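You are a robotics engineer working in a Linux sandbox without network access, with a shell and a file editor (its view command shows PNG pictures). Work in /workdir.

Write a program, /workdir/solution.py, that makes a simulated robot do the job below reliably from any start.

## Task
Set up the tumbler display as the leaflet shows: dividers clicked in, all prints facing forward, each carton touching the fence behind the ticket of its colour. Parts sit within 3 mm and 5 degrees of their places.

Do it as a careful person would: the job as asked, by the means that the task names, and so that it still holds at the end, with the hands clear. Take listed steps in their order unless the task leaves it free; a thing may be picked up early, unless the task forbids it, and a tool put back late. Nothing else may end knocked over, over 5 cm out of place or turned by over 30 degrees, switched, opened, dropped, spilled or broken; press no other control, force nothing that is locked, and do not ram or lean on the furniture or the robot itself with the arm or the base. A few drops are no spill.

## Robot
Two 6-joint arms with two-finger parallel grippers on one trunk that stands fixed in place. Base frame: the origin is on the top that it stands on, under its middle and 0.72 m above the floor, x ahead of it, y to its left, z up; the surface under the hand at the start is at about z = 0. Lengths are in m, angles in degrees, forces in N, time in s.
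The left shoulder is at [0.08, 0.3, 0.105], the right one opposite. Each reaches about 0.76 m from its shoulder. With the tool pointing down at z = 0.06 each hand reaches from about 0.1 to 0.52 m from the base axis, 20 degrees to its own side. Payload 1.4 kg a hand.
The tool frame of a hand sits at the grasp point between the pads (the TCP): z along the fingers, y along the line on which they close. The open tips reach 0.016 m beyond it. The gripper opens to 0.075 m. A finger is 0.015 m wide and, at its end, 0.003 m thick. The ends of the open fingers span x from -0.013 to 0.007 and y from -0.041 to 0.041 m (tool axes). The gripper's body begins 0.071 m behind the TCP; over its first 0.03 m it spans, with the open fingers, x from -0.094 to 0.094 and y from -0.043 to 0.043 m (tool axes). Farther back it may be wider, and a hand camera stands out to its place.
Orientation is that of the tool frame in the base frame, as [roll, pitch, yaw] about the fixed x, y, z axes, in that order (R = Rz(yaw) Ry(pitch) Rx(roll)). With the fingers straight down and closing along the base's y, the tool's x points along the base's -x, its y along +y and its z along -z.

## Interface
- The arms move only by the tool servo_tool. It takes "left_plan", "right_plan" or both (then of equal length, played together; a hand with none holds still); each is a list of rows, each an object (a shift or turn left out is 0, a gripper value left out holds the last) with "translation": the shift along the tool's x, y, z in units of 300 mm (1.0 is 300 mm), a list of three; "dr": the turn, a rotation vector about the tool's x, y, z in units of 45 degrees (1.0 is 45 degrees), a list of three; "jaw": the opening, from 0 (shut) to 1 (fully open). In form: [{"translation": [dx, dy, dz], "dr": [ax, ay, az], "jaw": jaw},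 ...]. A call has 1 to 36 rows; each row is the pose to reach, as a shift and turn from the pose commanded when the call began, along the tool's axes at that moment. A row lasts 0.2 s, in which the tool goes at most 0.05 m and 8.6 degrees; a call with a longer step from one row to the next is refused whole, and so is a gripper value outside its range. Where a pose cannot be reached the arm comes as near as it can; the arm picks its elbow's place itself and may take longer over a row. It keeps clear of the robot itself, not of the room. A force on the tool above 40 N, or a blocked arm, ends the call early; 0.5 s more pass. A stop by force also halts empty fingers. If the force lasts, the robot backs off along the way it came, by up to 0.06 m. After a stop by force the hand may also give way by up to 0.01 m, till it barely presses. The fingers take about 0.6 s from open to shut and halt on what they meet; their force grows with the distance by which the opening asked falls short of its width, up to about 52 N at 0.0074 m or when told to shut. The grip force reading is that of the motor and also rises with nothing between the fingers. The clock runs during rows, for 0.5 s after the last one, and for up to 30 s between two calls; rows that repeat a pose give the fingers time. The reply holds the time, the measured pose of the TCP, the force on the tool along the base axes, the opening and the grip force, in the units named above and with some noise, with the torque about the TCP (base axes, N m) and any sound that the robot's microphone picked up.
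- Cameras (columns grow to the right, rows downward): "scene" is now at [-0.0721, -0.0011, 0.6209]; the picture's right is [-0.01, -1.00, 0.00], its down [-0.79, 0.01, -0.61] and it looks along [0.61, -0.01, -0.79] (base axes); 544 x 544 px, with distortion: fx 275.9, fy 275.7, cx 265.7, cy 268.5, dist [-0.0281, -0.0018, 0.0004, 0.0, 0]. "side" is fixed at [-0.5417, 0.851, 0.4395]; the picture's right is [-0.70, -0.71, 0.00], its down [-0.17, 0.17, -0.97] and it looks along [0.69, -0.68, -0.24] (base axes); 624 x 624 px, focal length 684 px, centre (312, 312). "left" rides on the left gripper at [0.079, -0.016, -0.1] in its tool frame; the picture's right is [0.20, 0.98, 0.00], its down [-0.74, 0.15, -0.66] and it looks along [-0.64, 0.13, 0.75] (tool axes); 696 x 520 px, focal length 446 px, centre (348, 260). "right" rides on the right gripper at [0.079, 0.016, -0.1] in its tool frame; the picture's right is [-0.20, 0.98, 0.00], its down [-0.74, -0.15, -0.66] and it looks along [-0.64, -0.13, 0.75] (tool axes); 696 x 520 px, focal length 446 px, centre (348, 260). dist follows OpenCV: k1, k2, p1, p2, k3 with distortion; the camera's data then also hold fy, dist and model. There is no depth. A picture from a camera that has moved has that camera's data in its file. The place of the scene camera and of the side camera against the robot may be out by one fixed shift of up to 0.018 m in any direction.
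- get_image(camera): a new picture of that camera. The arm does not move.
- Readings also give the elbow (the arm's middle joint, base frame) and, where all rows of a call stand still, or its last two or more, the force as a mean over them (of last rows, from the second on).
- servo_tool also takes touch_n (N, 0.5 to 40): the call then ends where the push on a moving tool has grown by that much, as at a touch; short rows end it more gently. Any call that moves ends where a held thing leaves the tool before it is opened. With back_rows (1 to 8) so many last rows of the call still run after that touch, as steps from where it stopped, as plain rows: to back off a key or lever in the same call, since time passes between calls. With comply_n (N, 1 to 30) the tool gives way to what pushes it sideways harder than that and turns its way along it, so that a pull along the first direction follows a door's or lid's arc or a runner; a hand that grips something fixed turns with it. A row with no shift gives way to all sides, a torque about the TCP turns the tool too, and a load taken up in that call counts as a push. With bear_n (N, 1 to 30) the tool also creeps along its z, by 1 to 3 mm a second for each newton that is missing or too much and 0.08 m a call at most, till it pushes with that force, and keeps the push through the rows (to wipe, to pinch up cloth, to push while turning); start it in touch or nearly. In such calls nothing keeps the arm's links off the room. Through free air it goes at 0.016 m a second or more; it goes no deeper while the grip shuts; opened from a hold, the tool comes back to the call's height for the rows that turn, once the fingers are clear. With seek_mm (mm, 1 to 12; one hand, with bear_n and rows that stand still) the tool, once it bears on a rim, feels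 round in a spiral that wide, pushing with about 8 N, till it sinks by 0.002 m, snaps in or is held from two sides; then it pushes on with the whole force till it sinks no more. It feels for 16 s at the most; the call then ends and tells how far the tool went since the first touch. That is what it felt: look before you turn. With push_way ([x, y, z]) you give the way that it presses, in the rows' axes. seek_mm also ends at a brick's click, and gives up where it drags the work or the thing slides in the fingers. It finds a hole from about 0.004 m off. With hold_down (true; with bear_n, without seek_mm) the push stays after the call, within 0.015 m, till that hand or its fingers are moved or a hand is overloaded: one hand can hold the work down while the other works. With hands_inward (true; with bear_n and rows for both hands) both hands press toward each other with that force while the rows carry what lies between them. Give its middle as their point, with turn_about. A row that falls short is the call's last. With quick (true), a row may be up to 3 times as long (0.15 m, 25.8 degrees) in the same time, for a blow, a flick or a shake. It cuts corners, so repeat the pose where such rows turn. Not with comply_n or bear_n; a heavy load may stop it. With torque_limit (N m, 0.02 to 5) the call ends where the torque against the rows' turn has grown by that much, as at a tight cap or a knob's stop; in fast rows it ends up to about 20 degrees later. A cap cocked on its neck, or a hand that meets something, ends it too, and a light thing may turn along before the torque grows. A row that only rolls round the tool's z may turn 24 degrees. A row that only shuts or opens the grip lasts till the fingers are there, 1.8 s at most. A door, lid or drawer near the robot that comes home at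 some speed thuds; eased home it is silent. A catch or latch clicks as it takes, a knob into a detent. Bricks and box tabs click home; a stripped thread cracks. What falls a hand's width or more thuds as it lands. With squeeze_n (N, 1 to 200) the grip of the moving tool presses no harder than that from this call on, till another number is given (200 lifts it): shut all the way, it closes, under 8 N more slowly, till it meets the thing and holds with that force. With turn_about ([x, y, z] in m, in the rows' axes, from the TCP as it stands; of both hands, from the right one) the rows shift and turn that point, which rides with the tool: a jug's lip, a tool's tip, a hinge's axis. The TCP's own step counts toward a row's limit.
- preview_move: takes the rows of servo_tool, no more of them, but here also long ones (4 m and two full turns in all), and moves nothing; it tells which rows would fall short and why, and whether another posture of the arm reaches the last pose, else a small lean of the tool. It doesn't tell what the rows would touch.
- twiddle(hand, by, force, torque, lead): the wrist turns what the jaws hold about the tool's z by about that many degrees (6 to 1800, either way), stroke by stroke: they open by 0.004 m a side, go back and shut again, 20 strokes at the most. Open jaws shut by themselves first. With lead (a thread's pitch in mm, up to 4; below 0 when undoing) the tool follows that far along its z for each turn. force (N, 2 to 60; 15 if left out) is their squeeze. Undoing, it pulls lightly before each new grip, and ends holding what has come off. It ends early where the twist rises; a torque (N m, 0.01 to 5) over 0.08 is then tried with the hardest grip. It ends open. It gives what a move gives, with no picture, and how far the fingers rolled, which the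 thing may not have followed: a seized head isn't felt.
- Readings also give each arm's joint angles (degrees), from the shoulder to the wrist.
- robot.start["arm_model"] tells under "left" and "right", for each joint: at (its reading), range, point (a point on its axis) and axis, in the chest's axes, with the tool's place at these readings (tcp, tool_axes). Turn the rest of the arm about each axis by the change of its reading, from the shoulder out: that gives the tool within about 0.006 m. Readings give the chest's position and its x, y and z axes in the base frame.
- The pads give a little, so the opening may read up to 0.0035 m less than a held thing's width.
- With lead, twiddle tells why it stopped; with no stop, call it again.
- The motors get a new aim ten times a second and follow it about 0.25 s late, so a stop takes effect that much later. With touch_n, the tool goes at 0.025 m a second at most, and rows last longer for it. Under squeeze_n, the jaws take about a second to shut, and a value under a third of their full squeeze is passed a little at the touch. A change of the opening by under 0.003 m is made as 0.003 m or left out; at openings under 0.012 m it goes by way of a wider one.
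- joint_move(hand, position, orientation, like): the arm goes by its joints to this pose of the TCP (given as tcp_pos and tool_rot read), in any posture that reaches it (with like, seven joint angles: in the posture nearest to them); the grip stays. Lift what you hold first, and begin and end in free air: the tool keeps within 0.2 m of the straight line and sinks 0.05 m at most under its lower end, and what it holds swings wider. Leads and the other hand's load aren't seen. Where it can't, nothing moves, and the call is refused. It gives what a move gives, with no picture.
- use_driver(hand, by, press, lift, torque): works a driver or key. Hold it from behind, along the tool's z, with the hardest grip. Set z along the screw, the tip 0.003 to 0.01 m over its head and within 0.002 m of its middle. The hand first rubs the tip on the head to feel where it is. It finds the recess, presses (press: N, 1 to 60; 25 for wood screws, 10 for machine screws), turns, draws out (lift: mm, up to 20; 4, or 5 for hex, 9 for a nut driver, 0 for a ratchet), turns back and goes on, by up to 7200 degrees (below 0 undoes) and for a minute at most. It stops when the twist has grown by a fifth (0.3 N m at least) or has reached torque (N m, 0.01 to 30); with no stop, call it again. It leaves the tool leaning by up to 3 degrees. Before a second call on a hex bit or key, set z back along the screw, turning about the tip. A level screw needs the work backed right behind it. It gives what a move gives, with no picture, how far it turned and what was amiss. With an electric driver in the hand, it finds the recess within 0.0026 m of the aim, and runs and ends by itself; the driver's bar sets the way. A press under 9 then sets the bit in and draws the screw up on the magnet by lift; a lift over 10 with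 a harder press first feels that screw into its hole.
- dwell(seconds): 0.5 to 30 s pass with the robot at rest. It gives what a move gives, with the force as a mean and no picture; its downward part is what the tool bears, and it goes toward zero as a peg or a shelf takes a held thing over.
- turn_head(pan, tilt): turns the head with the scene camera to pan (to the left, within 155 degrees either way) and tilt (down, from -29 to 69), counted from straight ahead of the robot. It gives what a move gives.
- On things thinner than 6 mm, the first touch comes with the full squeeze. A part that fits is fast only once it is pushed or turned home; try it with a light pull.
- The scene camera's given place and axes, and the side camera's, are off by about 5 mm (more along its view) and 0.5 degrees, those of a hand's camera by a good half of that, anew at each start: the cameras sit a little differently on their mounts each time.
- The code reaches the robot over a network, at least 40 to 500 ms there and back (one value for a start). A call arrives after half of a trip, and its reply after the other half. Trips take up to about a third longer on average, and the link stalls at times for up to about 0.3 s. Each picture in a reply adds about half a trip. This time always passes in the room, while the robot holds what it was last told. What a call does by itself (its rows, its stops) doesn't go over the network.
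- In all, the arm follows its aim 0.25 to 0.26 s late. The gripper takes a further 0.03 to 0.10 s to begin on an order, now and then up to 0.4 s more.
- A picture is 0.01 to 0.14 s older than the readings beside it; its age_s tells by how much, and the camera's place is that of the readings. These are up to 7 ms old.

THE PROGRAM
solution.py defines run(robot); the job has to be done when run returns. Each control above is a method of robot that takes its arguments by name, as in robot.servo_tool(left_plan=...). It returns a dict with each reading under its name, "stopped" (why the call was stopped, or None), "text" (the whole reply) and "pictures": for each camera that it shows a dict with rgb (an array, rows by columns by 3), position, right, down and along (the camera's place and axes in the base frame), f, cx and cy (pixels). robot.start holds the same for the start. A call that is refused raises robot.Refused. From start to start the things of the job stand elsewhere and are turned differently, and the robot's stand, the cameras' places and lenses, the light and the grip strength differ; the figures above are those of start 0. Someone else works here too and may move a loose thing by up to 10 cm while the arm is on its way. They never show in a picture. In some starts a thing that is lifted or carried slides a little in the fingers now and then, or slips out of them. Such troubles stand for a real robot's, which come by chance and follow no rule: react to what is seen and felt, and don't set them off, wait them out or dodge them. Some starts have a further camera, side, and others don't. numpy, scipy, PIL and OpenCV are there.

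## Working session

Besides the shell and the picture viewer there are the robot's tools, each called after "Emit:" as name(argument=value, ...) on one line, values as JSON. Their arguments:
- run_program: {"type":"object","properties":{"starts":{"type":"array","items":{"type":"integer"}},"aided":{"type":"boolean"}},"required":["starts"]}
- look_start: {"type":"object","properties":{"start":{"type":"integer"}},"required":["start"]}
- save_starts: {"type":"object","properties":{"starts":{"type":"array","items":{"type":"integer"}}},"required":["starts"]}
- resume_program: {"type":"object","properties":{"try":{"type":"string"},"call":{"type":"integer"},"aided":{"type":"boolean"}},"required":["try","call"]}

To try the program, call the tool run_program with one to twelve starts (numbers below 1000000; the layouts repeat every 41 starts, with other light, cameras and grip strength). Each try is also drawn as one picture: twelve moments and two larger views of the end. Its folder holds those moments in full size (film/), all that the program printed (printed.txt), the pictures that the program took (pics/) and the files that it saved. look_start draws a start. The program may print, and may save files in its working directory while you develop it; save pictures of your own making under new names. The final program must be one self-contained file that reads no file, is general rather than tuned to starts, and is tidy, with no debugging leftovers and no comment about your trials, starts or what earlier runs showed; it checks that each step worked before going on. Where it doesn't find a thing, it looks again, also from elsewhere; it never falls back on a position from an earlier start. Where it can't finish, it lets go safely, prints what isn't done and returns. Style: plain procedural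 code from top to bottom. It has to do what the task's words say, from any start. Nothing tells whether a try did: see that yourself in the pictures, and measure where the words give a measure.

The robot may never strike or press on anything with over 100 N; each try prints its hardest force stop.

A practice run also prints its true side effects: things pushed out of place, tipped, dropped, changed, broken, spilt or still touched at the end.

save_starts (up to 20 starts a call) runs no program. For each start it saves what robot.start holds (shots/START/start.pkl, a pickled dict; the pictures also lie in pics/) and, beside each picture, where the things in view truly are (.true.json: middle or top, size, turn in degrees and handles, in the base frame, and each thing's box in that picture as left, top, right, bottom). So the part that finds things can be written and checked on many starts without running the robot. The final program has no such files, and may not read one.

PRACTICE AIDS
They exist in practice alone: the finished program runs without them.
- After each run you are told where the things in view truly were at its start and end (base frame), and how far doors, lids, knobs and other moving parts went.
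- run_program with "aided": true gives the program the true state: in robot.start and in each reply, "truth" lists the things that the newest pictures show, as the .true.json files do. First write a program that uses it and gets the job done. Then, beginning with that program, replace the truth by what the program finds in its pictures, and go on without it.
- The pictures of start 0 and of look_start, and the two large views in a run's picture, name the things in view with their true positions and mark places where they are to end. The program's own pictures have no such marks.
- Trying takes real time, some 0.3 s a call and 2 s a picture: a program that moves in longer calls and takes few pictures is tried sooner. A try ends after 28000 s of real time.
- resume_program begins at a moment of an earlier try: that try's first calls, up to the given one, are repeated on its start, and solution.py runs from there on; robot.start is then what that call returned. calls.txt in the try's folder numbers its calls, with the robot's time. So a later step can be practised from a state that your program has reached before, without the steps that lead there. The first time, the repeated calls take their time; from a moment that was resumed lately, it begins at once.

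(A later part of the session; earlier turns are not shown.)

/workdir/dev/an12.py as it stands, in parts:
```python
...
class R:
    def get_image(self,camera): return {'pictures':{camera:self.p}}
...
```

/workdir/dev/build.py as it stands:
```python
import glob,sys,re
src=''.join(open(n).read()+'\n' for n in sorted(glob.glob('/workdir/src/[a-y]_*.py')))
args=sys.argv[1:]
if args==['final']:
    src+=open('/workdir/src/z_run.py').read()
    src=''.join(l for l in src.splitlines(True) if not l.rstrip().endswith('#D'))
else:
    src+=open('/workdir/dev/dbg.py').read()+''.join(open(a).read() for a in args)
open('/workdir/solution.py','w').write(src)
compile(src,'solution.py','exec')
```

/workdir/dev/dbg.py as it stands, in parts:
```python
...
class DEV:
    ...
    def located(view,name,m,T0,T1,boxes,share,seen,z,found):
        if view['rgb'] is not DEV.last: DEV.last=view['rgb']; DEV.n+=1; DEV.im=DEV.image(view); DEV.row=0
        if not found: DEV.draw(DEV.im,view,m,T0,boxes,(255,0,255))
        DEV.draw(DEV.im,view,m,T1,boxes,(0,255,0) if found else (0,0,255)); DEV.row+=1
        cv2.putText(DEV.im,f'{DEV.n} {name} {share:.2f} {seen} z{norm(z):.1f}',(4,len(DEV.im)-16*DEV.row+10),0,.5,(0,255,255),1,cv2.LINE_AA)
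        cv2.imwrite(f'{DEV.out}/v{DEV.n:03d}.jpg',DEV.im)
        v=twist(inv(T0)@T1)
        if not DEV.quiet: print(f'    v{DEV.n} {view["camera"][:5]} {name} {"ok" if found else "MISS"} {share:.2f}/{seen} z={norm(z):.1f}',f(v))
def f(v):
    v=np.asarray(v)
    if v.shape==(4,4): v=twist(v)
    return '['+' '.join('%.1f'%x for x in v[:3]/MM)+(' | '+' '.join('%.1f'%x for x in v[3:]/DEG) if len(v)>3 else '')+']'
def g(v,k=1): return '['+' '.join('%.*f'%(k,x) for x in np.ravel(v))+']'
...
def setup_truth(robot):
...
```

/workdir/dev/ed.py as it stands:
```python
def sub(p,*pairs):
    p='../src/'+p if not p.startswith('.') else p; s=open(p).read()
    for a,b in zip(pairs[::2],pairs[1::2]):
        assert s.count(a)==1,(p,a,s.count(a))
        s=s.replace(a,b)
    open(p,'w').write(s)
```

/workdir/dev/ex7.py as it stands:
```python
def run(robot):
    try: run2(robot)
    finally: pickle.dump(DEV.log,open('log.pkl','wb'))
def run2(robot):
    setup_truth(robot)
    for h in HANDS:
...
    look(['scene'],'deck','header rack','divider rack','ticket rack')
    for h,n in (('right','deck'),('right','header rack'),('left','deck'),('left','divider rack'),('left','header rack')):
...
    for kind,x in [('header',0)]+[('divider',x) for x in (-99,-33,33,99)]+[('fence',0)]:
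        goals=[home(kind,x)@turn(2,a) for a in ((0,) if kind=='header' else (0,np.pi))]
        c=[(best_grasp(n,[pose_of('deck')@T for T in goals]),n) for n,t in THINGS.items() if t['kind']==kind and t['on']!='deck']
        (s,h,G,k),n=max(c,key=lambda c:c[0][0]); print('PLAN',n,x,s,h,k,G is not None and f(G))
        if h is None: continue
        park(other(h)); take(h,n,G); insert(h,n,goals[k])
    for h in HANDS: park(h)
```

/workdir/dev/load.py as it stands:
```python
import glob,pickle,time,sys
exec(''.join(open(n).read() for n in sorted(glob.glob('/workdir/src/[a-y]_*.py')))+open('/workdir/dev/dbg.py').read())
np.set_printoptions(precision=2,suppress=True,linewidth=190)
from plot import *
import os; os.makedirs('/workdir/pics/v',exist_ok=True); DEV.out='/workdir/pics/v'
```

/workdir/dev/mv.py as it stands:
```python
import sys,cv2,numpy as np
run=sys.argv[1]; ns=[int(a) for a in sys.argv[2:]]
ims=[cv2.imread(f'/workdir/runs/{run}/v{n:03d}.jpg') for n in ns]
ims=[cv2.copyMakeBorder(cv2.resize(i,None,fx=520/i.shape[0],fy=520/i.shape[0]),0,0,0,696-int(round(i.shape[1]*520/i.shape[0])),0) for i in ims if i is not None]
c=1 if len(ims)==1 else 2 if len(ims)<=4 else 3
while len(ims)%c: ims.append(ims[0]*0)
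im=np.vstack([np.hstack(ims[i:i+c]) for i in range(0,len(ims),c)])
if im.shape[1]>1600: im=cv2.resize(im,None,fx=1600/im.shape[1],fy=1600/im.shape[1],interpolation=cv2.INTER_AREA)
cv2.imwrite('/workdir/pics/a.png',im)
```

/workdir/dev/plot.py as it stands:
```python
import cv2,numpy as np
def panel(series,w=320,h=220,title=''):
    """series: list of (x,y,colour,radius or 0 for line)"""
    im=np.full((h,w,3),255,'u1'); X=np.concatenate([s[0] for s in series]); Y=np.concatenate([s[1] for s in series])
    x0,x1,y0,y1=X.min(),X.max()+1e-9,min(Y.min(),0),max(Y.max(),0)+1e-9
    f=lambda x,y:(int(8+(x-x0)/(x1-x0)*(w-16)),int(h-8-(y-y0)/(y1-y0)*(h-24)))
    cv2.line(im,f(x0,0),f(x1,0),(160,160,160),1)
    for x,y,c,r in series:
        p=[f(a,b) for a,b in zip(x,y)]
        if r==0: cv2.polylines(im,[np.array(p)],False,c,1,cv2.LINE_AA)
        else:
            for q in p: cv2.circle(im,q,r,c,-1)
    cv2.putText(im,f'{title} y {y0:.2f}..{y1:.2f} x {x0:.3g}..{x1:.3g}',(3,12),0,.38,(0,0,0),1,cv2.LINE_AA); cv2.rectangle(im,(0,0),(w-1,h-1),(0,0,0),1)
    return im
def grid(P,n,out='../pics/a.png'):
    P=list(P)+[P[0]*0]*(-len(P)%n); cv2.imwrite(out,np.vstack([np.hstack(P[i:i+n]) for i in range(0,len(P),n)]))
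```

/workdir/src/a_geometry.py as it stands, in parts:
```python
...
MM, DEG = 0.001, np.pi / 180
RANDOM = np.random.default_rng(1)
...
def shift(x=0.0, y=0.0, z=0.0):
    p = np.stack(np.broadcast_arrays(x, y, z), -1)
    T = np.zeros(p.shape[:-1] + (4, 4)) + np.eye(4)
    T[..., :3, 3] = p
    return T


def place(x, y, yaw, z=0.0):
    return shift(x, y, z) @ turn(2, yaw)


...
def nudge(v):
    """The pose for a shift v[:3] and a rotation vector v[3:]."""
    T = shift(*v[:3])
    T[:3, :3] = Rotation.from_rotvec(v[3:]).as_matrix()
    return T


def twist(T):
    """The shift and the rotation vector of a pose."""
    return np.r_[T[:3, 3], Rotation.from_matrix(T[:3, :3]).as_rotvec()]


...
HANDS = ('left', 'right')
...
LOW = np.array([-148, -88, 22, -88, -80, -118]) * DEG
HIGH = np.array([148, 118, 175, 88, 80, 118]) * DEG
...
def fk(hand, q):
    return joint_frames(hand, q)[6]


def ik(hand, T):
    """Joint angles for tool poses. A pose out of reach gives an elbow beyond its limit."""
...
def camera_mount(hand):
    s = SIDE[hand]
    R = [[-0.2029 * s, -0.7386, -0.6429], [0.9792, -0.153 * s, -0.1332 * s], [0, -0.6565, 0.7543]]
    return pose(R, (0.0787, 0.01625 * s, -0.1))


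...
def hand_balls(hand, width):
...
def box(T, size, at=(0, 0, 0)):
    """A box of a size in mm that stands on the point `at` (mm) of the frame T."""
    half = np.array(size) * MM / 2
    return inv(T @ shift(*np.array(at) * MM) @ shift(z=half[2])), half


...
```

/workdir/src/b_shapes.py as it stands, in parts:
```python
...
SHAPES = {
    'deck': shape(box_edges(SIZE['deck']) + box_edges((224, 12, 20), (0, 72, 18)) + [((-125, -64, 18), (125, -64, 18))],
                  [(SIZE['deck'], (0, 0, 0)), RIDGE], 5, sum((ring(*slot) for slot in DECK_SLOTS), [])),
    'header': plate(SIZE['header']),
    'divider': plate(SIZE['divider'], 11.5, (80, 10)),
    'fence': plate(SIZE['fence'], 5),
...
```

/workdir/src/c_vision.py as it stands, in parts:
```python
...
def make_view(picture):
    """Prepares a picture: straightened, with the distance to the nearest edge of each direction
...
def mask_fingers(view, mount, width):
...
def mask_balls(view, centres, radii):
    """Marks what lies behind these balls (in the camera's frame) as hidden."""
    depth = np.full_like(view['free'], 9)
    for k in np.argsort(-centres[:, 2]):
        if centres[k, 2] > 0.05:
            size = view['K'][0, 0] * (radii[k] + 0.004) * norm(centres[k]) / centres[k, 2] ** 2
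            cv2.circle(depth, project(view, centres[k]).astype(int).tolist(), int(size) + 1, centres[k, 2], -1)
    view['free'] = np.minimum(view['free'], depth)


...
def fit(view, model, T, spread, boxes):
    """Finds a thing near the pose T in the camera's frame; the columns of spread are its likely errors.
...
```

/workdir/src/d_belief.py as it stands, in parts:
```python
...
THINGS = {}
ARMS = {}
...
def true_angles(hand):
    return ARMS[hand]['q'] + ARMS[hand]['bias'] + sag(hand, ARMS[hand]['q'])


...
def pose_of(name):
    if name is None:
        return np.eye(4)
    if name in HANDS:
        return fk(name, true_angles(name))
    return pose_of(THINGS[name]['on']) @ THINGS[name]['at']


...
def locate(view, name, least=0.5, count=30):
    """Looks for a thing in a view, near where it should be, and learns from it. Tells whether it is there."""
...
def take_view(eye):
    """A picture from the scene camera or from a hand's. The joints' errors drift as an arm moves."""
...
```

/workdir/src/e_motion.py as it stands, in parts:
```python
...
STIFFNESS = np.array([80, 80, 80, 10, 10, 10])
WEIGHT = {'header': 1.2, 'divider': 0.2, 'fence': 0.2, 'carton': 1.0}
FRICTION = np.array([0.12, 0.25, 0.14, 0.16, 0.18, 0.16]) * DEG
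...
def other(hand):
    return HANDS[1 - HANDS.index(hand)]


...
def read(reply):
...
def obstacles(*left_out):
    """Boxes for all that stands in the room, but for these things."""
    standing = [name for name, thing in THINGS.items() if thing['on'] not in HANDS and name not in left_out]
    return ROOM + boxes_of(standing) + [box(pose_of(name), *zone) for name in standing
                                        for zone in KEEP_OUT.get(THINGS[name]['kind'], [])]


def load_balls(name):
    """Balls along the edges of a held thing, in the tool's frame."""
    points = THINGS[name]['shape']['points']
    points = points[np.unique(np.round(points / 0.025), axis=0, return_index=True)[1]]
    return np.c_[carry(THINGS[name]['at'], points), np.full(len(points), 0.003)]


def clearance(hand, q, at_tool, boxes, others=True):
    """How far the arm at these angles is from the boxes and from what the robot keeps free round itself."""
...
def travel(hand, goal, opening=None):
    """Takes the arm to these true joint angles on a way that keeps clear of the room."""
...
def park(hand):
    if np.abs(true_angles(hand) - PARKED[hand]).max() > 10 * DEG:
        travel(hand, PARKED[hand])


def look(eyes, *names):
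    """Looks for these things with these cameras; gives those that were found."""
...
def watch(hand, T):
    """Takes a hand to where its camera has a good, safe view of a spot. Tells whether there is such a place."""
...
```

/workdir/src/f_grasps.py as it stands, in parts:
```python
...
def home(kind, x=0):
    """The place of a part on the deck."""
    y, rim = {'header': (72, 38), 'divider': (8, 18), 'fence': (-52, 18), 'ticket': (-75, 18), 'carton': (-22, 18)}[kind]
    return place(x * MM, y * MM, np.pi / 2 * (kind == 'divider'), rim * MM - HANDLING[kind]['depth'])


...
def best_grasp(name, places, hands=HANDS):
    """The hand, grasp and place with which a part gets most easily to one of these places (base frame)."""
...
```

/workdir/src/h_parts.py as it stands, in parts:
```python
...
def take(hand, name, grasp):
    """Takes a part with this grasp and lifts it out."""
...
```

Emit:
run_program(starts=[1], aided=true)

```text
start 1: the program crashed; ended at 129 s after 73 calls; force stops 0; side effects: lane divider is still touched; picture: runs/016_start1/film.png
truly, at the start (base frame, m): display deck middle [0.335, -0.071, 0.019], turned -161.0 degrees; front fence middle [0.388, 0.2, 0.023], turned -90.0 degrees; header board middle [0.434, 0.2, 0.1], turned -90.0 degrees; little tumbler carton middle [0.461, -0.337, 0.063], turned 72.0 degrees; yellow price ticket middle [0.22, -0.38, 0.024], turned -90.0 degrees; little tumbler carton middle [0.437, -0.45, 0.063], turned -19.0 degrees; pink price ticket middle [0.22, -0.442, 0.024], turned -90.0 degrees; little tumbler carton middle [0.34, -0.303, 0.063], turned 85.0 degrees; blue price ticket middle [0.22, -0.318, 0.024], turned -90.0 degrees; lane divider middle [0.26, 0.23, 0.034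], turned -90.0 degrees; lane divider middle [0.26, 0.19, 0.034], turned -90.0 degrees; lane divider middle [0.26, 0.15, 0.034], turned -90.0 degrees; lane divider middle [0.26, 0.11, 0.034], turned -90.0 degrees; leaflet middle [0.634, -0.163, 0.133], turned -87.0 degrees; tumbler shipping case middle [0.65, 0.41, 0.068], turned -87.0 degrees
truly, at the end (base frame, m): display deck middle [0.335, -0.071, 0.019], turned -161.0 degrees; front fence middle [0.388, 0.2, 0.023], turned -90.0 degrees; header board middle [0.37, -0.174, 0.035], turned -170.0 degrees; little tumbler carton middle [0.461, -0.337, 0.063], turned 72.0 degrees; yellow price ticket middle [0.22, -0.38, 0.024], turned -90.0 degrees; little tumbler carton middle [0.437, -0.45, 0.063], turned -19.0 degrees; pink price ticket middle [0.22, -0.442, 0.024], turned -90.0 degrees; little tumbler carton middle [0.34, -0.307, 0.063], turned 90.0 degrees; blue price ticket middle [0.22, -0.318, 0.024], turned -90.0 degrees; lane divider middle [0.26, 0.23, 0.034], turned -90.0 degrees; lane divider middle [0.26, 0.19, 0.034], turned -90.0 degrees; lane divider middle [0.26, 0.15, 0.034], turned -90.0 degrees; lane divider middle [0.425, -0.042, 0.082], turned -160.0 degrees; leaflet middle [0.634, -0.163, 0.133], turned -87.0 degrees
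0.00/0 z=0.0 [0.0 0.0 0.0 | -0.0 0.0 -0.0]
    v28 right header ok 0.57/53 z=0.7 [0.0 0.1 -0.0 | 0.0 0.0 0.0]
  rest [-22.6 -9.9 22.4 | -1.8 4.3 0.1] [-1.6  0.3 -3.3]
    v29 left  deck ok 0.88/62 z=0.1 [-0.0 -0.0 0.0 | 0.0 0.0 0.0]
    v29 left  header MISS 0.00/0 z=0.0 [-0.0 -0.0 0.0 | 0.0 0.0 -0.0]
    v30 right deck MISS 0.00/0 z=0.0 [0.0 0.0 0.0 | -0.0 0.0 0.0]
    v30 right header ok 0.78/76 z=2.1 [1.6 -1.6 0.1 | -3.3 -0.3 0.9]
  placed [0.2 0.0 0.7 | -3.4 -0.1 0.3]
  TRUE header in deck [-3.5 94.3 34.0] believed [-0.1 77.6 113.5] tilt 110 yaw 0 [0.0, 0.069]
PLAN divider 0 -99 0.9483418367346939 left 0 [0.0 0.0 40.7 | 0.0 157.5 0.0]
  travel right 0 gap [16 83 77 67 52] [16.0] [-25 -30 72 48 0 0]
  travel left 1 gap [58 85 113 59 6] [6.1] [-51 -10 123 53 -17 -49]
    v31 left  divider rack ok 0.90/400 z=1.9 [1.0 -0.5 0.8 | -0.2 -0.4 0.7]
    v31 left  divider 0 ok 0.88/92 z=0.3 [0.0 -0.1 -0.1 | -0.1 0.1 -0.0]
    v32 left  divider rack ok 0.89/350 z=1.6 [-0.5 -0.7 -0.2 | -0.0 -0.0 -0.1]
    v32 left  divider 0 ok 0.88/95 z=0.4 [0.1 0.0 -0.2 | 0.1 -0.1 -0.1]
    v33 left  divider rack ok 0.85/304 z=1.2 [0.1 0.7 0.0 | 0.1 -0.1 0.1]
    v33 left  divider 0 ok 0.90/95 z=0.5 [0.2 0.0 0.0 | -0.0 -0.1 0.0]
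  at grasp [1.0 1.4 0.3 | -0.3 0.3 -0.0]
  gripped 0.0032 [1.3 -1.0 0.2 | -0.0 0.3 0.0]
    v34 left  divider 0 ok 0.72/56 z=0.8 [-0.1 -0.0 -0.1 | -0.2 -0.0 -0.1]
  travel left 0 gap [21 54 55 30 -1] [-0.6] [-43 56 29 80 7 26]
  aim-q [0.10 0.41 0.28 0.02 0.13 0.17] [-3.9 0.6 39.3 | 0.2 6.0 0.0]
  travel right 0 gap [53 79 87 42 41] [24.3] [52 -45 134 39 21 99]
    v35 right deck MISS 0.15/339 z=1.1 [3.5 0.4 -4.1 | 0.1 -0.6 0.1]
    v35 right divider 0 ok 0.67/119 z=4.4 [1.2 -14.3 -22.0 | -2.6 0.0 -0.4]
    v36 left  deck MISS 0.34/150 z=3.3 [-2.3 -1.7 -5.2 | -0.5 0.2 -0.2]
    v36 left  divider 0 ok 0.87/57 z=1.1 [0.9 0.2 0.1 | 0.1 -0.1 0.0]
Traceback (most recent call last):
  File "solution.py", line 1050, in run
    try: run2(robot)
         ~~~~^^^^^^^
  File "solution.py", line 1064, in run2
    park(other(h)); take(h,n,G); insert(h,n,goals[k])
                                 ~~~~~~^^^^^^^^^^^^^^
  File "solution.py", line 938, in insert
    raise Trouble('the deck is not where it was')
<run_path>.Trouble: the deck is not where it was
```

```bash
cd /workdir/runs; d=$(ls -d 0* | tail -1); grep -v '^    v' $d/printed.txt | cut -c1-170 | head -90
```

```text
  travel left 0 gap [28 57 90 122 52] [24.9] [25 -30 72 48 0 0]
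  travel right 0 gap [-0 61 126 124 52] [-0.4] [-25 -30 72 48 0 0]
  travel right 0 gap [49 120 123 121 106] [48.6] [51 -9 109 60 16 -79]
  travel right 0 gap [110 124 121 85 45] [45.4] [48 29 65 49 -7 50]
  travel right 0 gap [49 73 110 124 52] [38.1] [-25 -30 72 48 0 0]
  travel left 0 gap [49 124 127 52 84] [44.5] [-52 28 57 82 5 5]
  travel left 0 gap [77 64 72 81 91] [63.0] [6 -17 115 82 28 -76]
  travel left 0 gap [90 68 55 49 42] [41.7] [-47 9 97 71 -37 32]
PLAN header 0 0.7360544217687075 right 0 [80.0 -0.0 176.0 | -155.9 0.0 90.0]
  travel left 0 gap [40 37 85 123 52] [24.3] [25 -30 72 48 0 0]
  travel right 1 gap [49 81 122 127 31] [30.5] [36 30 64 40 -45 -35]
  at grasp [1.7 2.0 -1.0 | 0.0 0.3 -0.0]
  gripped 0.0032 [-0.6 -0.5 0.9 | 0.0 -0.1 0.1]
  travel right 0 gap [24 49 68 71 23] [22.9] [44 -43 125 39 21 11]
  aim-q [-0.03 -0.50 0.22 -1.19 0.02 0.12] [-11.2 -1.8 51.0 | -0.4 4.8 -0.3]
  travel left 0 gap [51 122 125 117 50] [50.4] [-30 -1 127 16 60 -106]
  TRUE header in deck [4.1 64.2 144.0] believed [-3.0 70.1 172.5] tilt 2 yaw 1 [0.046, 0.243]
  hover [-11.2 -2.5 32.4 | -0.6 4.9 -0.2]
  TRUE header in deck [5.1 63.8 126.0] believed [-2.5 70.1 154.0] tilt 2 yaw 1 [0.027, 0.225]
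  hover [-10.3 -2.3 28.2 | -0.5 4.5 -0.1]
  corner [-12.2 -3.1 21.5 | -0.5 6.0 -0.1] [-1.4  0.   1.3]
  corner [-0.8 -8.6 17.1 | -1.0 2.3 1.0] [-1.   1.6  0.3]
  corner [-13.3 -8.1 1.1 | -1.4 5.0 -0.0] [0. 1. 0.]
  along [-2.8 -3.3 20.9 | -0.8 5.2 -0.4] [ 0.4  0.7 -0.1]
  down [-19.6 -5.6 22.8 | -1.3 4.3 0.1] [-0.2 -0.8  2.6]
  press 6 [-16.5 -7.3 16.3 | -1.3 3.2 0.1] [-1.1 -2.9  6. ] head pan, tilt: [-7.4, 45.3]
  rest [-22.6 -9.9 22.4 | -1.8 4.3 0.1] [-1.6  0.3 -3.3]
  placed [0.2 0.0 0.7 | -3.4 -0.1 0.3]
  TRUE header in deck [-3.5 94.3 34.0] believed [-0.1 77.6 113.5] tilt 110 yaw 0 [0.0, 0.069]
PLAN divider 0 -99 0.9483418367346939 left 0 [0.0 0.0 40.7 | 0.0 157.5 0.0]
  travel right 0 gap [16 83 77 67 52] [16.0] [-25 -30 72 48 0 0]
  travel left 1 gap [58 85 113 59 6] [6.1] [-51 -10 123 53 -17 -49]
  at grasp [1.0 1.4 0.3 | -0.3 0.3 -0.0]
  gripped 0.0032 [1.3 -1.0 0.2 | -0.0 0.3 0.0]
  travel left 0 gap [21 54 55 30 -1] [-0.6] [-43 56 29 80 7 26]
  aim-q [0.10 0.41 0.28 0.02 0.13 0.17] [-3.9 0.6 39.3 | 0.2 6.0 0.0]
  travel right 0 gap [53 79 87 42 41] [24.3] [52 -45 134 39 21 99]
Traceback (most recent call last):
  File "solution.py", line 1050, in run
    try: run2(robot)
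         ~~~~^^^^^^^
  File "solution.py", line 1064, in run2
    park(other(h)); take(h,n,G); insert(h,n,goals[k])
                                 ~~~~~~^^^^^^^^^^^^^^
  File "solution.py", line 938, in insert
    raise Trouble('the deck is not where it was')
<run_path>.Trouble: the deck is not where it was
```

```bash
cd /workdir/runs; sed -n 1,52p 016_start1/printed.txt | cut -c1-140 | grep -v travel; cd ../dev; python3 mv.py 016_start1 5 9 12 13 14 15
```

```text
    v1 left  left fingers ok 0.95/130 z=1.9 [0.8 -1.6 -3.3 | -0.3 -0.1 0.2]
    v2 right right fingers ok 0.96/130 z=1.1 [-1.5 -1.8 2.2 | 0.0 0.0 0.0]
    v3 scene deck ok 0.86/780 z=1.7 [8.6 -14.8 3.6 | -0.2 -0.1 0.8]
    v3 scene header rack ok 0.81/588 z=1.3 [-1.9 -2.5 -3.2 | -0.1 -0.4 0.1]
    v3 scene divider rack ok 0.80/625 z=0.4 [-0.9 1.2 0.3 | -0.0 0.0 0.1]
    v3 scene ticket rack ok 0.77/384 z=0.8 [-2.5 -3.0 -0.7 | -0.0 0.1 -0.2]
    v4 right deck ok 0.88/683 z=1.8 [1.9 -9.8 -1.9 | -1.0 0.4 0.4]
    v5 right header rack ok 0.82/368 z=3.3 [1.3 4.8 -1.8 | -0.5 0.3 -0.5]
    v6 left  deck ok 0.86/568 z=2.4 [6.6 11.9 -1.2 | 1.7 -0.5 0.6]
    v7 left  divider rack ok 0.89/478 z=3.6 [-3.0 6.6 -0.1 | 0.8 0.3 0.4]
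    v8 left  header rack ok 0.84/233 z=2.2 [0.9 -3.2 -0.6 | -0.3 -0.4 0.3]
PLAN header 0 0.7360544217687075 right 0 [80.0 -0.0 176.0 | -155.9 0.0 90.0]
    v9 right header rack ok 0.93/67 z=0.7 [0.8 -0.8 -2.2 | -0.3 -0.2 0.0]
    v9 right header ok 0.93/67 z=0.1 [-0.1 -0.0 0.0 | -0.0 0.0 0.0]
    v10 right header rack ok 0.92/87 z=0.9 [-0.7 -0.7 0.2 | -0.1 0.0 -0.0]
    v10 right header ok 0.92/87 z=0.3 [-0.4 0.0 0.1 | -0.0 0.1 -0.0]
    v11 right header rack ok 0.95/113 z=0.8 [-1.3 -0.3 0.4 | 0.0 0.1 0.0]
    v11 right header ok 0.95/113 z=0.4 [-0.5 0.1 0.2 | 0.0 0.1 -0.0]
  at grasp [1.7 2.0 -1.0 | 0.0 0.3 -0.0]
  gripped 0.0032 [-0.6 -0.5 0.9 | 0.0 -0.1 0.1]
    v12 right header ok 0.76/55 z=1.8 [0.6 0.5 -0.0 | -0.2 1.0 0.1]
  aim-q [-0.03 -0.50 0.22 -1.19 0.02 0.12] [-11.2 -1.8 51.0 | -0.4 4.8 -0.3]
    v13 left  deck ok 0.73/425 z=1.5 [3.0 2.0 1.8 | 0.4 0.0 -0.5]
    v13 left  header MISS 0.45/51 z=5.2 [12.5 -6.4 -7.0 | -0.0 -1.2 0.7]
    v14 right deck MISS 0.00/0 z=0.0 [-0.0 -0.0 0.0 | -0.0 -0.0 0.0]
    v14 right header MISS 0.00/0 z=0.0 [0.0 0.0 -0.0 | 0.0 0.0 0.0]
  TRUE header in deck [4.1 64.2 144.0] believed [-3.0 70.1 172.5] tilt 2 yaw 1 [0.046, 0.243]
  hover [-11.2 -2.5 32.4 | -0.6 4.9 -0.2]
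    v15 left  deck ok 0.79/288 z=0.3 [0.0 0.0 0.0 | 0.1 0.0 0.0]
    v15 left  header MISS 0.76/10 z=1.8 [5.4 4.0 -4.1 | 0.6 -1.0 -0.3]
    v16 right deck MISS 0.00/0 z=0.0 [0.0 0.0 -0.0 | -0.0 0.0 -0.0]
    v16 right header MISS 0.00/0 z=0.0 [-0.0 0.0 0.0 | 0.0 0.0 -0.0]
  TRUE header in deck [5.1 63.8 126.0] believed [-2.5 70.1 154.0] tilt 2 yaw 1 [0.027, 0.225]
  hover [-10.3 -2.3 28.2 | -0.5 4.5 -0.1]
    v17 left  deck ok 0.69/393 z=0.4 [-0.0 0.0 -0.1 | 0.0 0.0 0.0]
    v17 left  header MISS 0.49/63 z=4.9 [13.9 -7.6 -8.6 | -0.2 -2.2 0.9]
    v18 right deck MISS 0.00/0 z=0.0 [0.0 0.0 0.0 | 0.0 -0.0 0.0]
    v18 right header ok 0.84/53 z=1.1 [0.9 0.4 -0.0 | 0.3 0.6 -0.1]
  corner [-12.2 -3.1 21.5 | -0.5 6.0 -0.1] [-1.4  0.   1.3]
    v19 left  deck ok 0.70/384 z=0.2 [-0.0 0.0 -0.0 | 0.0 0.0 0.0]
```

View /workdir/pics/a.png

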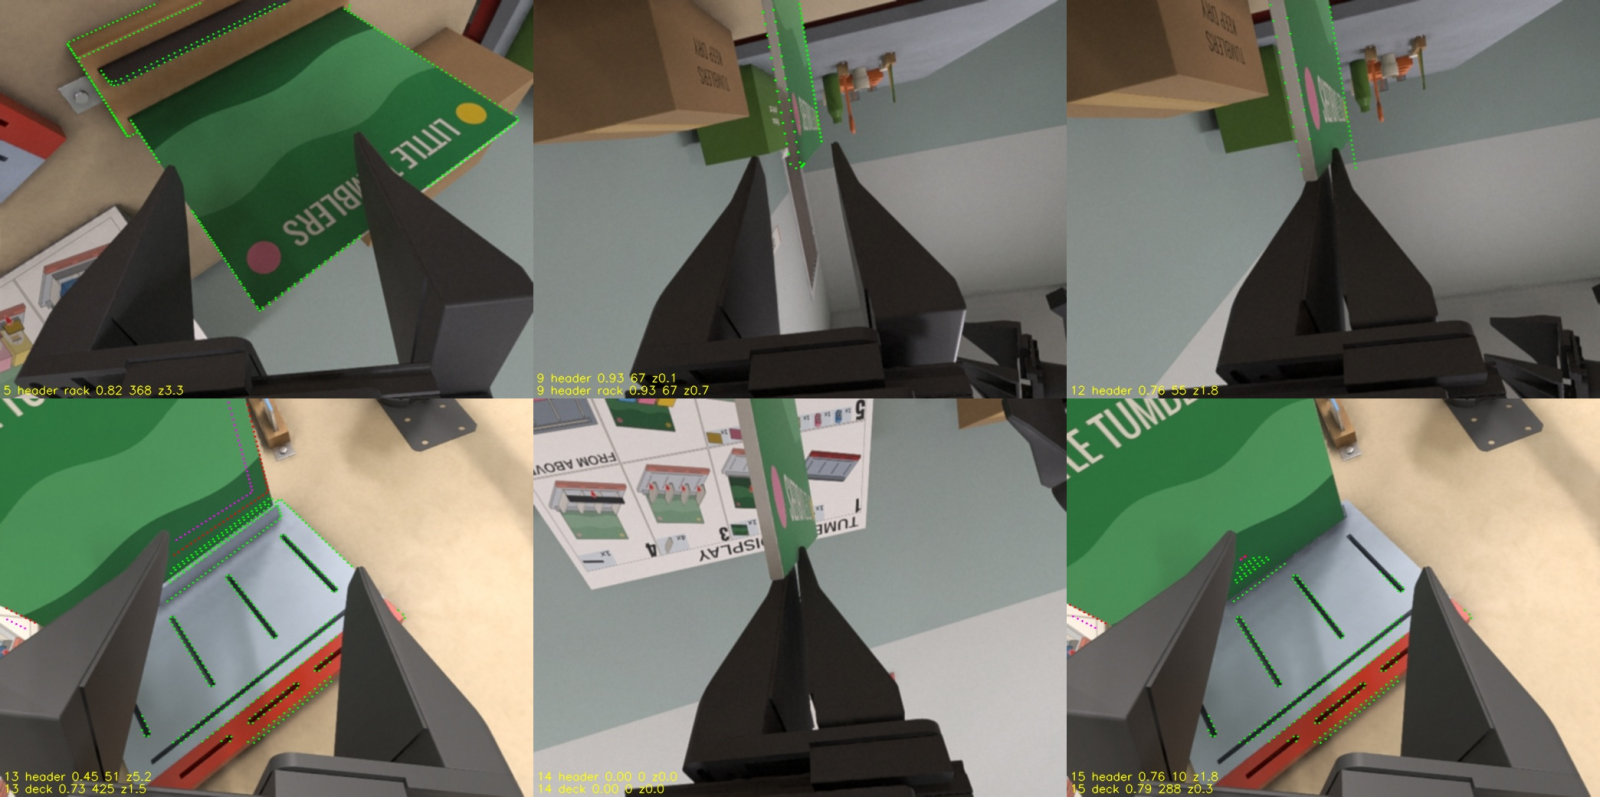

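```bash
cd /workdir/dev; ls ../runs/016_start1/pics/*.png | sed 's/.*\///' | head -24 | tr '\n' ' '; cat > rp.py <<'E'
import json
from PIL import Image
def pics(run):
    out=[]
    for fn in sorted(glob.glob(f'../runs/{run}/pics/*.png')):
        if os.path.basename(fn).startswith('000'): continue
        j=json.load(open(fn[:-4]+'.json')); j['rgb']=np.array(Image.open(fn).convert('RGB')); j['eye']=fn.split('_')[-1][:-4]; out.append(j)
    return out
E
cat ../runs/016_start1/pics/002_left.json; ls ../runs/016_start1/pics | head -20
```

```text
000_left.png 000_right.png 000_scene.png 000_side.png 002_left.png 005_right.png 006_scene.png 009_right.png 012_right.png 016_left.png 019_left.png 022_left.png 026_right.png 028_right.png 030_right.png 035_right.png 040_left.png 041_right.png 043_left.png 044_right.png 048_left.png 049_right.png 052_left.png 053_right.png {"position": [0.1995, 0.3471, 0.4365], "right": [-0.4105, 0.8894, -0.2011], "down": [-0.6744, -0.1477, 0.7234], "along": [0.6137, 0.4326, 0.6605], "f": 446.1, "cx": 348.0, "cy": 260.0, "age_s": 0.041}000_left.json
000_left.png
000_right.json
000_right.png
000_scene.json
000_scene.png
000_side.json
000_side.png
002_left.json
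002_left.png
005_right.json
005_right.png
006_scene.json
006_scene.png
009_right.json
009_right.png
012_right.json
012_right.png
016_left.json
016_left.png
```

```bash
cd /workdir/dev; cat > an13.py <<'E'
exec(open('load.py').read()); exec(open('rp.py').read())
P=pics('016_start1')
D=place(.335,-.071,-161*DEG); H=place(.434,.2,-90*DEG)
def free_fit(n,model,Tw,sig,mount=np.eye(4),w=None):
    p=P[n-1]; v=make_view(p); h=p['eye']
    if w is not None: mask_fingers(v,camera_mount(h)@mount,w)
    T=inv(v['T']@mount)@Tw
    sp=np.diag(np.array(sig)*np.repeat([MM,DEG],3))
    best=max((fit(v,model,T,sp,[box(np.eye(4),*b) for b in model.get('blocks',[])]) for _ in range(3)),key=lambda r:r[2])
    z,info,share,seen=best; T1=T@nudge(sp@z); v['camera']=h
    DEV.quiet=True; DEV.located(v,str(n),model,T,T1,[box(np.eye(4),*b) for b in model.get('blocks',[])],share,seen,z,True)
    return v['T'],T1,share,seen,np.sqrt(np.diag(sp@inv(info)@sp))/np.repeat([MM,DEG],3)
mR=nudge(np.array([0,0,0,0,0,0.]))
for n,m,Tw,w in ((4,'deck',D,.075),(5,'header',H@shift(z=.005),.075),(9,'header',H@shift(z=.005),.03),(11,'header',H@shift(z=.005),.03),(6,'deck',D,.075),(13,'deck',D,.075)):
    C,T1,sh,se,sd=free_fit(n,SHAPES[m],Tw,(10,10,10,2,2,2),w=w); h=P[n-1]['eye']
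    Ct=Tw@inv(T1); q=ik(h,C@inv(camera_mount(h))); qt=ik(h,Ct@inv(camera_mount(h)))
    print(n,h,m,'%.2f'%sh,se,g(sd),'q',g(q/DEG,0),'dq',g((qt-q)/DEG),'dpos',f(Ct[:3,3]-C[:3,3]),'drot',f(twist(Ct@inv(C)))[-18:])
G=H@shift(z=.005); C=make_view(P[10])['T']@inv(camera_mount('right'))
Gr=nudge(np.r_[.08,0,.176,np.array([-155.9,0,90])*DEG])
for n in (12,14,16,18):
    C=make_view(P[n-1])['T']@inv(camera_mount('right'))
    Cc,T1,sh,se,sd=free_fit(n,SHAPES['header'],C@inv(Gr),(3,3,3,1,4,1),w=.003)
    print(n,'%.2f'%sh,se,g(sd),'tool in header vs grasp',f(inv(Gr)@inv(camera_mount('right')@T1)),'header in deck as read',f(inv(D)@Cc@T1@shift(z=.095)),g(ik('right',C)/DEG,0))
C,T1,sh,se,sd=free_fit(13,SHAPES['deck'],D,(10,10,10,2,2,2),w=.075); Ct=D@inv(T1)
C,T2,sh,se,sd=free_fit(13,SHAPES['header'],C@inv(Ct)@D@shift(.004,.064,.049),(5,5,5,2,2,2),w=.075); print(sh,se,sd,f(inv(T1)@T2@shift(z=.095)))
E
python3 an13.py
```

```text
4 right deck 0.90 686 [0.2 0.2 0.4 0.2 0.2 0.1] q [51 -9 107 60 16 -78] dq [-1.3 0.8 -0.8 2.5 0.2 -0.7] dpos [2.4 -5.9 1.5] drot 8 | -2.3 1.4 -0.7]
5 right header 0.73 242 [0.2 0.3 0.2 0.2 0.1 0.2] q [49 28 65 48 -7 51] dq [-0.5 2.7 -5.1 7.0 -0.7 0.5] dpos [0.6 -2.9 4.4] drot 1 | -2.9 3.7 -0.5]
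9 right header 0.92 55 [5.9 0.7 2.8 0.3 1.6 0.1] q [35 30 65 38 -46 -34] dq [-0.9 -1.3 2.6 -1.3 -0.9 0.3] dpos [-1.0 -7.0 -2.5] drot .0 | 0.5 0.6 -0.3]
11 right header 0.95 111 [2.7 0.5 0.9 0.1 0.3 0.1] q [39 34 62 34 -43 -31] dq [-0.5 -0.0 0.8 2.2 0.8 -1.5] dpos [-0.5 -10.4 -6.0] drot 0 | -2.3 0.7 -0.4]
6 left deck 0.89 565 [0.2 0.3 0.3 0.2 0.2 0.1] q [-52 27 57 82 5 6] dq [1.5 3.4 -3.9 4.4 -0.1 2.6] dpos [11.7 6.7 0.3] drot .4 | 3.3 1.8 -1.1]
13 left deck 0.75 413 [0.2 0.5 0.8 0.5 0.5 0.2] q [-30 -1 127 13 60 -107] dq [1.0 2.9 -1.8 3.3 0.1 2.4] dpos [11.1 -1.6 -9.3] drot .2 | 1.7 1.7 -0.0]
12 0.81 57 [2.7 0.5 3.0 0.3 1.3 0.1] tool in header vs grasp [-4.8 2.4 4.3 | -0.1 1.5 -0.0] header in deck as read [-184.8 -232.3 160.6 | -1.8 5.1 71.8] [39 37 48 44 -44 -31]
14 0.78 56 [2.8 0.6 3.0 0.3 1.3 0.1] tool in header vs grasp [-5.0 2.2 4.5 | -0.2 1.5 0.3] header in deck as read [-6.6 59.8 182.9 | -2.2 7.2 0.8] [44 -43 124 36 21 12]
16 0.83 56 [2.7 0.5 3.0 0.2 1.3 0.1] tool in header vs grasp [-5.0 2.3 4.5 | -0.1 1.5 0.2] header in deck as read [-6.2 59.7 164.6 | -2.4 7.3 0.8] [44 -45 129 32 21 13]
18 0.84 57 [2.7 0.5 3.0 0.3 1.3 0.1] tool in header vs grasp [-5.4 2.1 4.9 | -0.2 1.7 0.3] header in deck as read [-6.9 59.5 156.0 | -2.4 7.9 1.0] [44 -46 132 30 20 12]
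0.9541775367413972 59 [0.38 1.15 1.47 1.17 0.59 0.63] [4.0 63.8 143.3 | 0.0 1.9 0.6]
```

```bash
cd /workdir/dev; python3 - <<'E'
from ed import sub
sub('c_vision.py',"        if centres[k, 2] > 0.05:","        if centres[k, 2] > 0.5 * norm(centres[k]):")
sub('e_motion.py',"WEIGHT = {'header': 1.2, 'divider': 0.2, 'fence': 0.2, 'carton': 1.0}","WEIGHT = {'header': 0.45, 'carton': 1.0}")
E
cat > ex8.py <<'E'
def run2(robot):
    setup_truth(robot); DEV.quiet=True
    for h in HANDS:
        park(h); v=take_view(h); v['free']=v['bare']; locate(v,h+' fingers')
    look(['scene'],'deck','header rack','divider rack','ticket rack')
    for h,n in (('right','deck'),('right','header rack')):
        park(other(h)); watch(h,pose_of(n)@shift(z=.05)); look([h],n)
    s,h,G,k=best_grasp('header',[pose_of('deck')@home('header')],['right'])
    take(h,'header',G); out=[]
    at=np.vstack([hand_balls(h,0),load_balls('header')])
    q=RANDOM.uniform(LOW+10*DEG,HIGH-10*DEG,(200000,6)); q[:,0]=RANDOM.uniform(-10,70,len(q))*DEG
    c=(fk(h,q)@THINGS['header']['at']@shift(z=.095))[:,:3,3]
    q=q[(c[:,0]>.2)&(c[:,0]<.5)&(abs(c[:,1])<.25)&(c[:,2]<.4)&(c[:,2]>.1)][:3000]
    q=q[clearance(h,q,at,obstacles())>.07][:45]
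    while len(q):
        i=norm(q-true_angles(h),axis=1).argmin(); goal=q[i]; q=np.delete(q,i,0)
        try: travel(h,goal)
        except Trouble as e: print(e); continue
        r=robot.get_image(camera='scene'); x=[x for x in r['truth'] if 'header' in x['name']]
        if x: out.append((ARMS[h]['q'],ARMS[h]['aim'],x[0],THINGS['header']['at'],ARMS[h]['lead']))
    pickle.dump(out,open('cal.pkl','wb')); print(len(out))
E
python3 build.py ex8.py
```

```text
(no output)
```

Emit:
run_program(starts=[1,42], aided=true)

```text
start 1: the program crashed; ended at 0 s after 0 calls; force stops 0; side effects: none; picture: runs/017_start1/film.png
truly, at the start (base frame, m): display deck middle [0.335, -0.071, 0.019], turned -161.0 degrees; front fence middle [0.388, 0.2, 0.023], turned -90.0 degrees; header board middle [0.434, 0.2, 0.1], turned -90.0 degrees; little tumbler carton middle [0.461, -0.337, 0.063], turned 72.0 degrees; yellow price ticket middle [0.22, -0.38, 0.024], turned -90.0 degrees; little tumbler carton middle [0.437, -0.45, 0.063], turned -19.0 degrees; pink price ticket middle [0.22, -0.442, 0.024], turned -90.0 degrees; little tumbler carton middle [0.34, -0.303, 0.063], turned 85.0 degrees; blue price ticket middle [0.22, -0.318, 0.024], turned -90.0 degrees; lane divider middle [0.26, 0.23, 0.034], turned -90.0 degrees; lane divider middle [0.26, 0.19, 0.034], turned -90.0 degrees; lane divider middle [0.26, 0.15, 0.034], turned -90.0 degrees; lane divider middle [0.26, 0.11, 0.034], turned -90.0 degrees; leaflet middle [0.634, -0.163, 0.133], turned -87.0 degrees; tumbler shipping case middle [0.65, 0.41, 0.068], turned -87.0 degrees
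truly, at the end (base frame, m): display deck middle [0.335, -0.071, 0.019], turned -161.0 degrees; front fence middle [0.388, 0.2, 0.023], turned -90.0 degrees; header board middle [0.434, 0.2, 0.1], turned -90.0 degrees; little tumbler carton middle [0.461, -0.337, 0.063], turned 72.0 degrees; yellow price ticket middle [0.22, -0.38, 0.024], turned -90.0 degrees; little tumbler carton middle [0.437, -0.45, 0.063], turned -19.0 degrees; pink price ticket middle [0.22, -0.442, 0.024], turned -90.0 degrees; little tumbler carton middle [0.34, -0.303, 0.063], turned 85.0 degrees; blue price ticket middle [0.22, -0.318, 0.024], turned -90.0 degrees; lane divider middle [0.26, 0.23, 0.034], turned -90.0 degrees; lane divider middle [0.26, 0.19, 0.034], turned -90.0 degrees; lane divider middle [0.26, 0.15, 0.034], turned -90.0 degrees; lane divider middle [0.26, 0.11, 0.034], turned -90.0 degrees; leaflet middle [0.634, -0.163, 0.133], turned -87.0 degrees; tumbler shipping case middle [0.65, 0.41, 0.068], turned -87.0 degrees
Traceback (most recent call last):
KeyError: 'run'

start 42: the simulator could not run this start; take another
```

```bash
cd /workdir/dev; cat >> dbg.py <<'E'
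def run(robot):
    try: run2(robot)
    finally: pickle.dump(DEV.log,open('log.pkl','wb'))
E
sed -i 1,3d ex7.py; head -3 ex7.py; python3 build.py ex8.py
```

```text
def run2(robot):
    setup_truth(robot)
    for h in HANDS:
```

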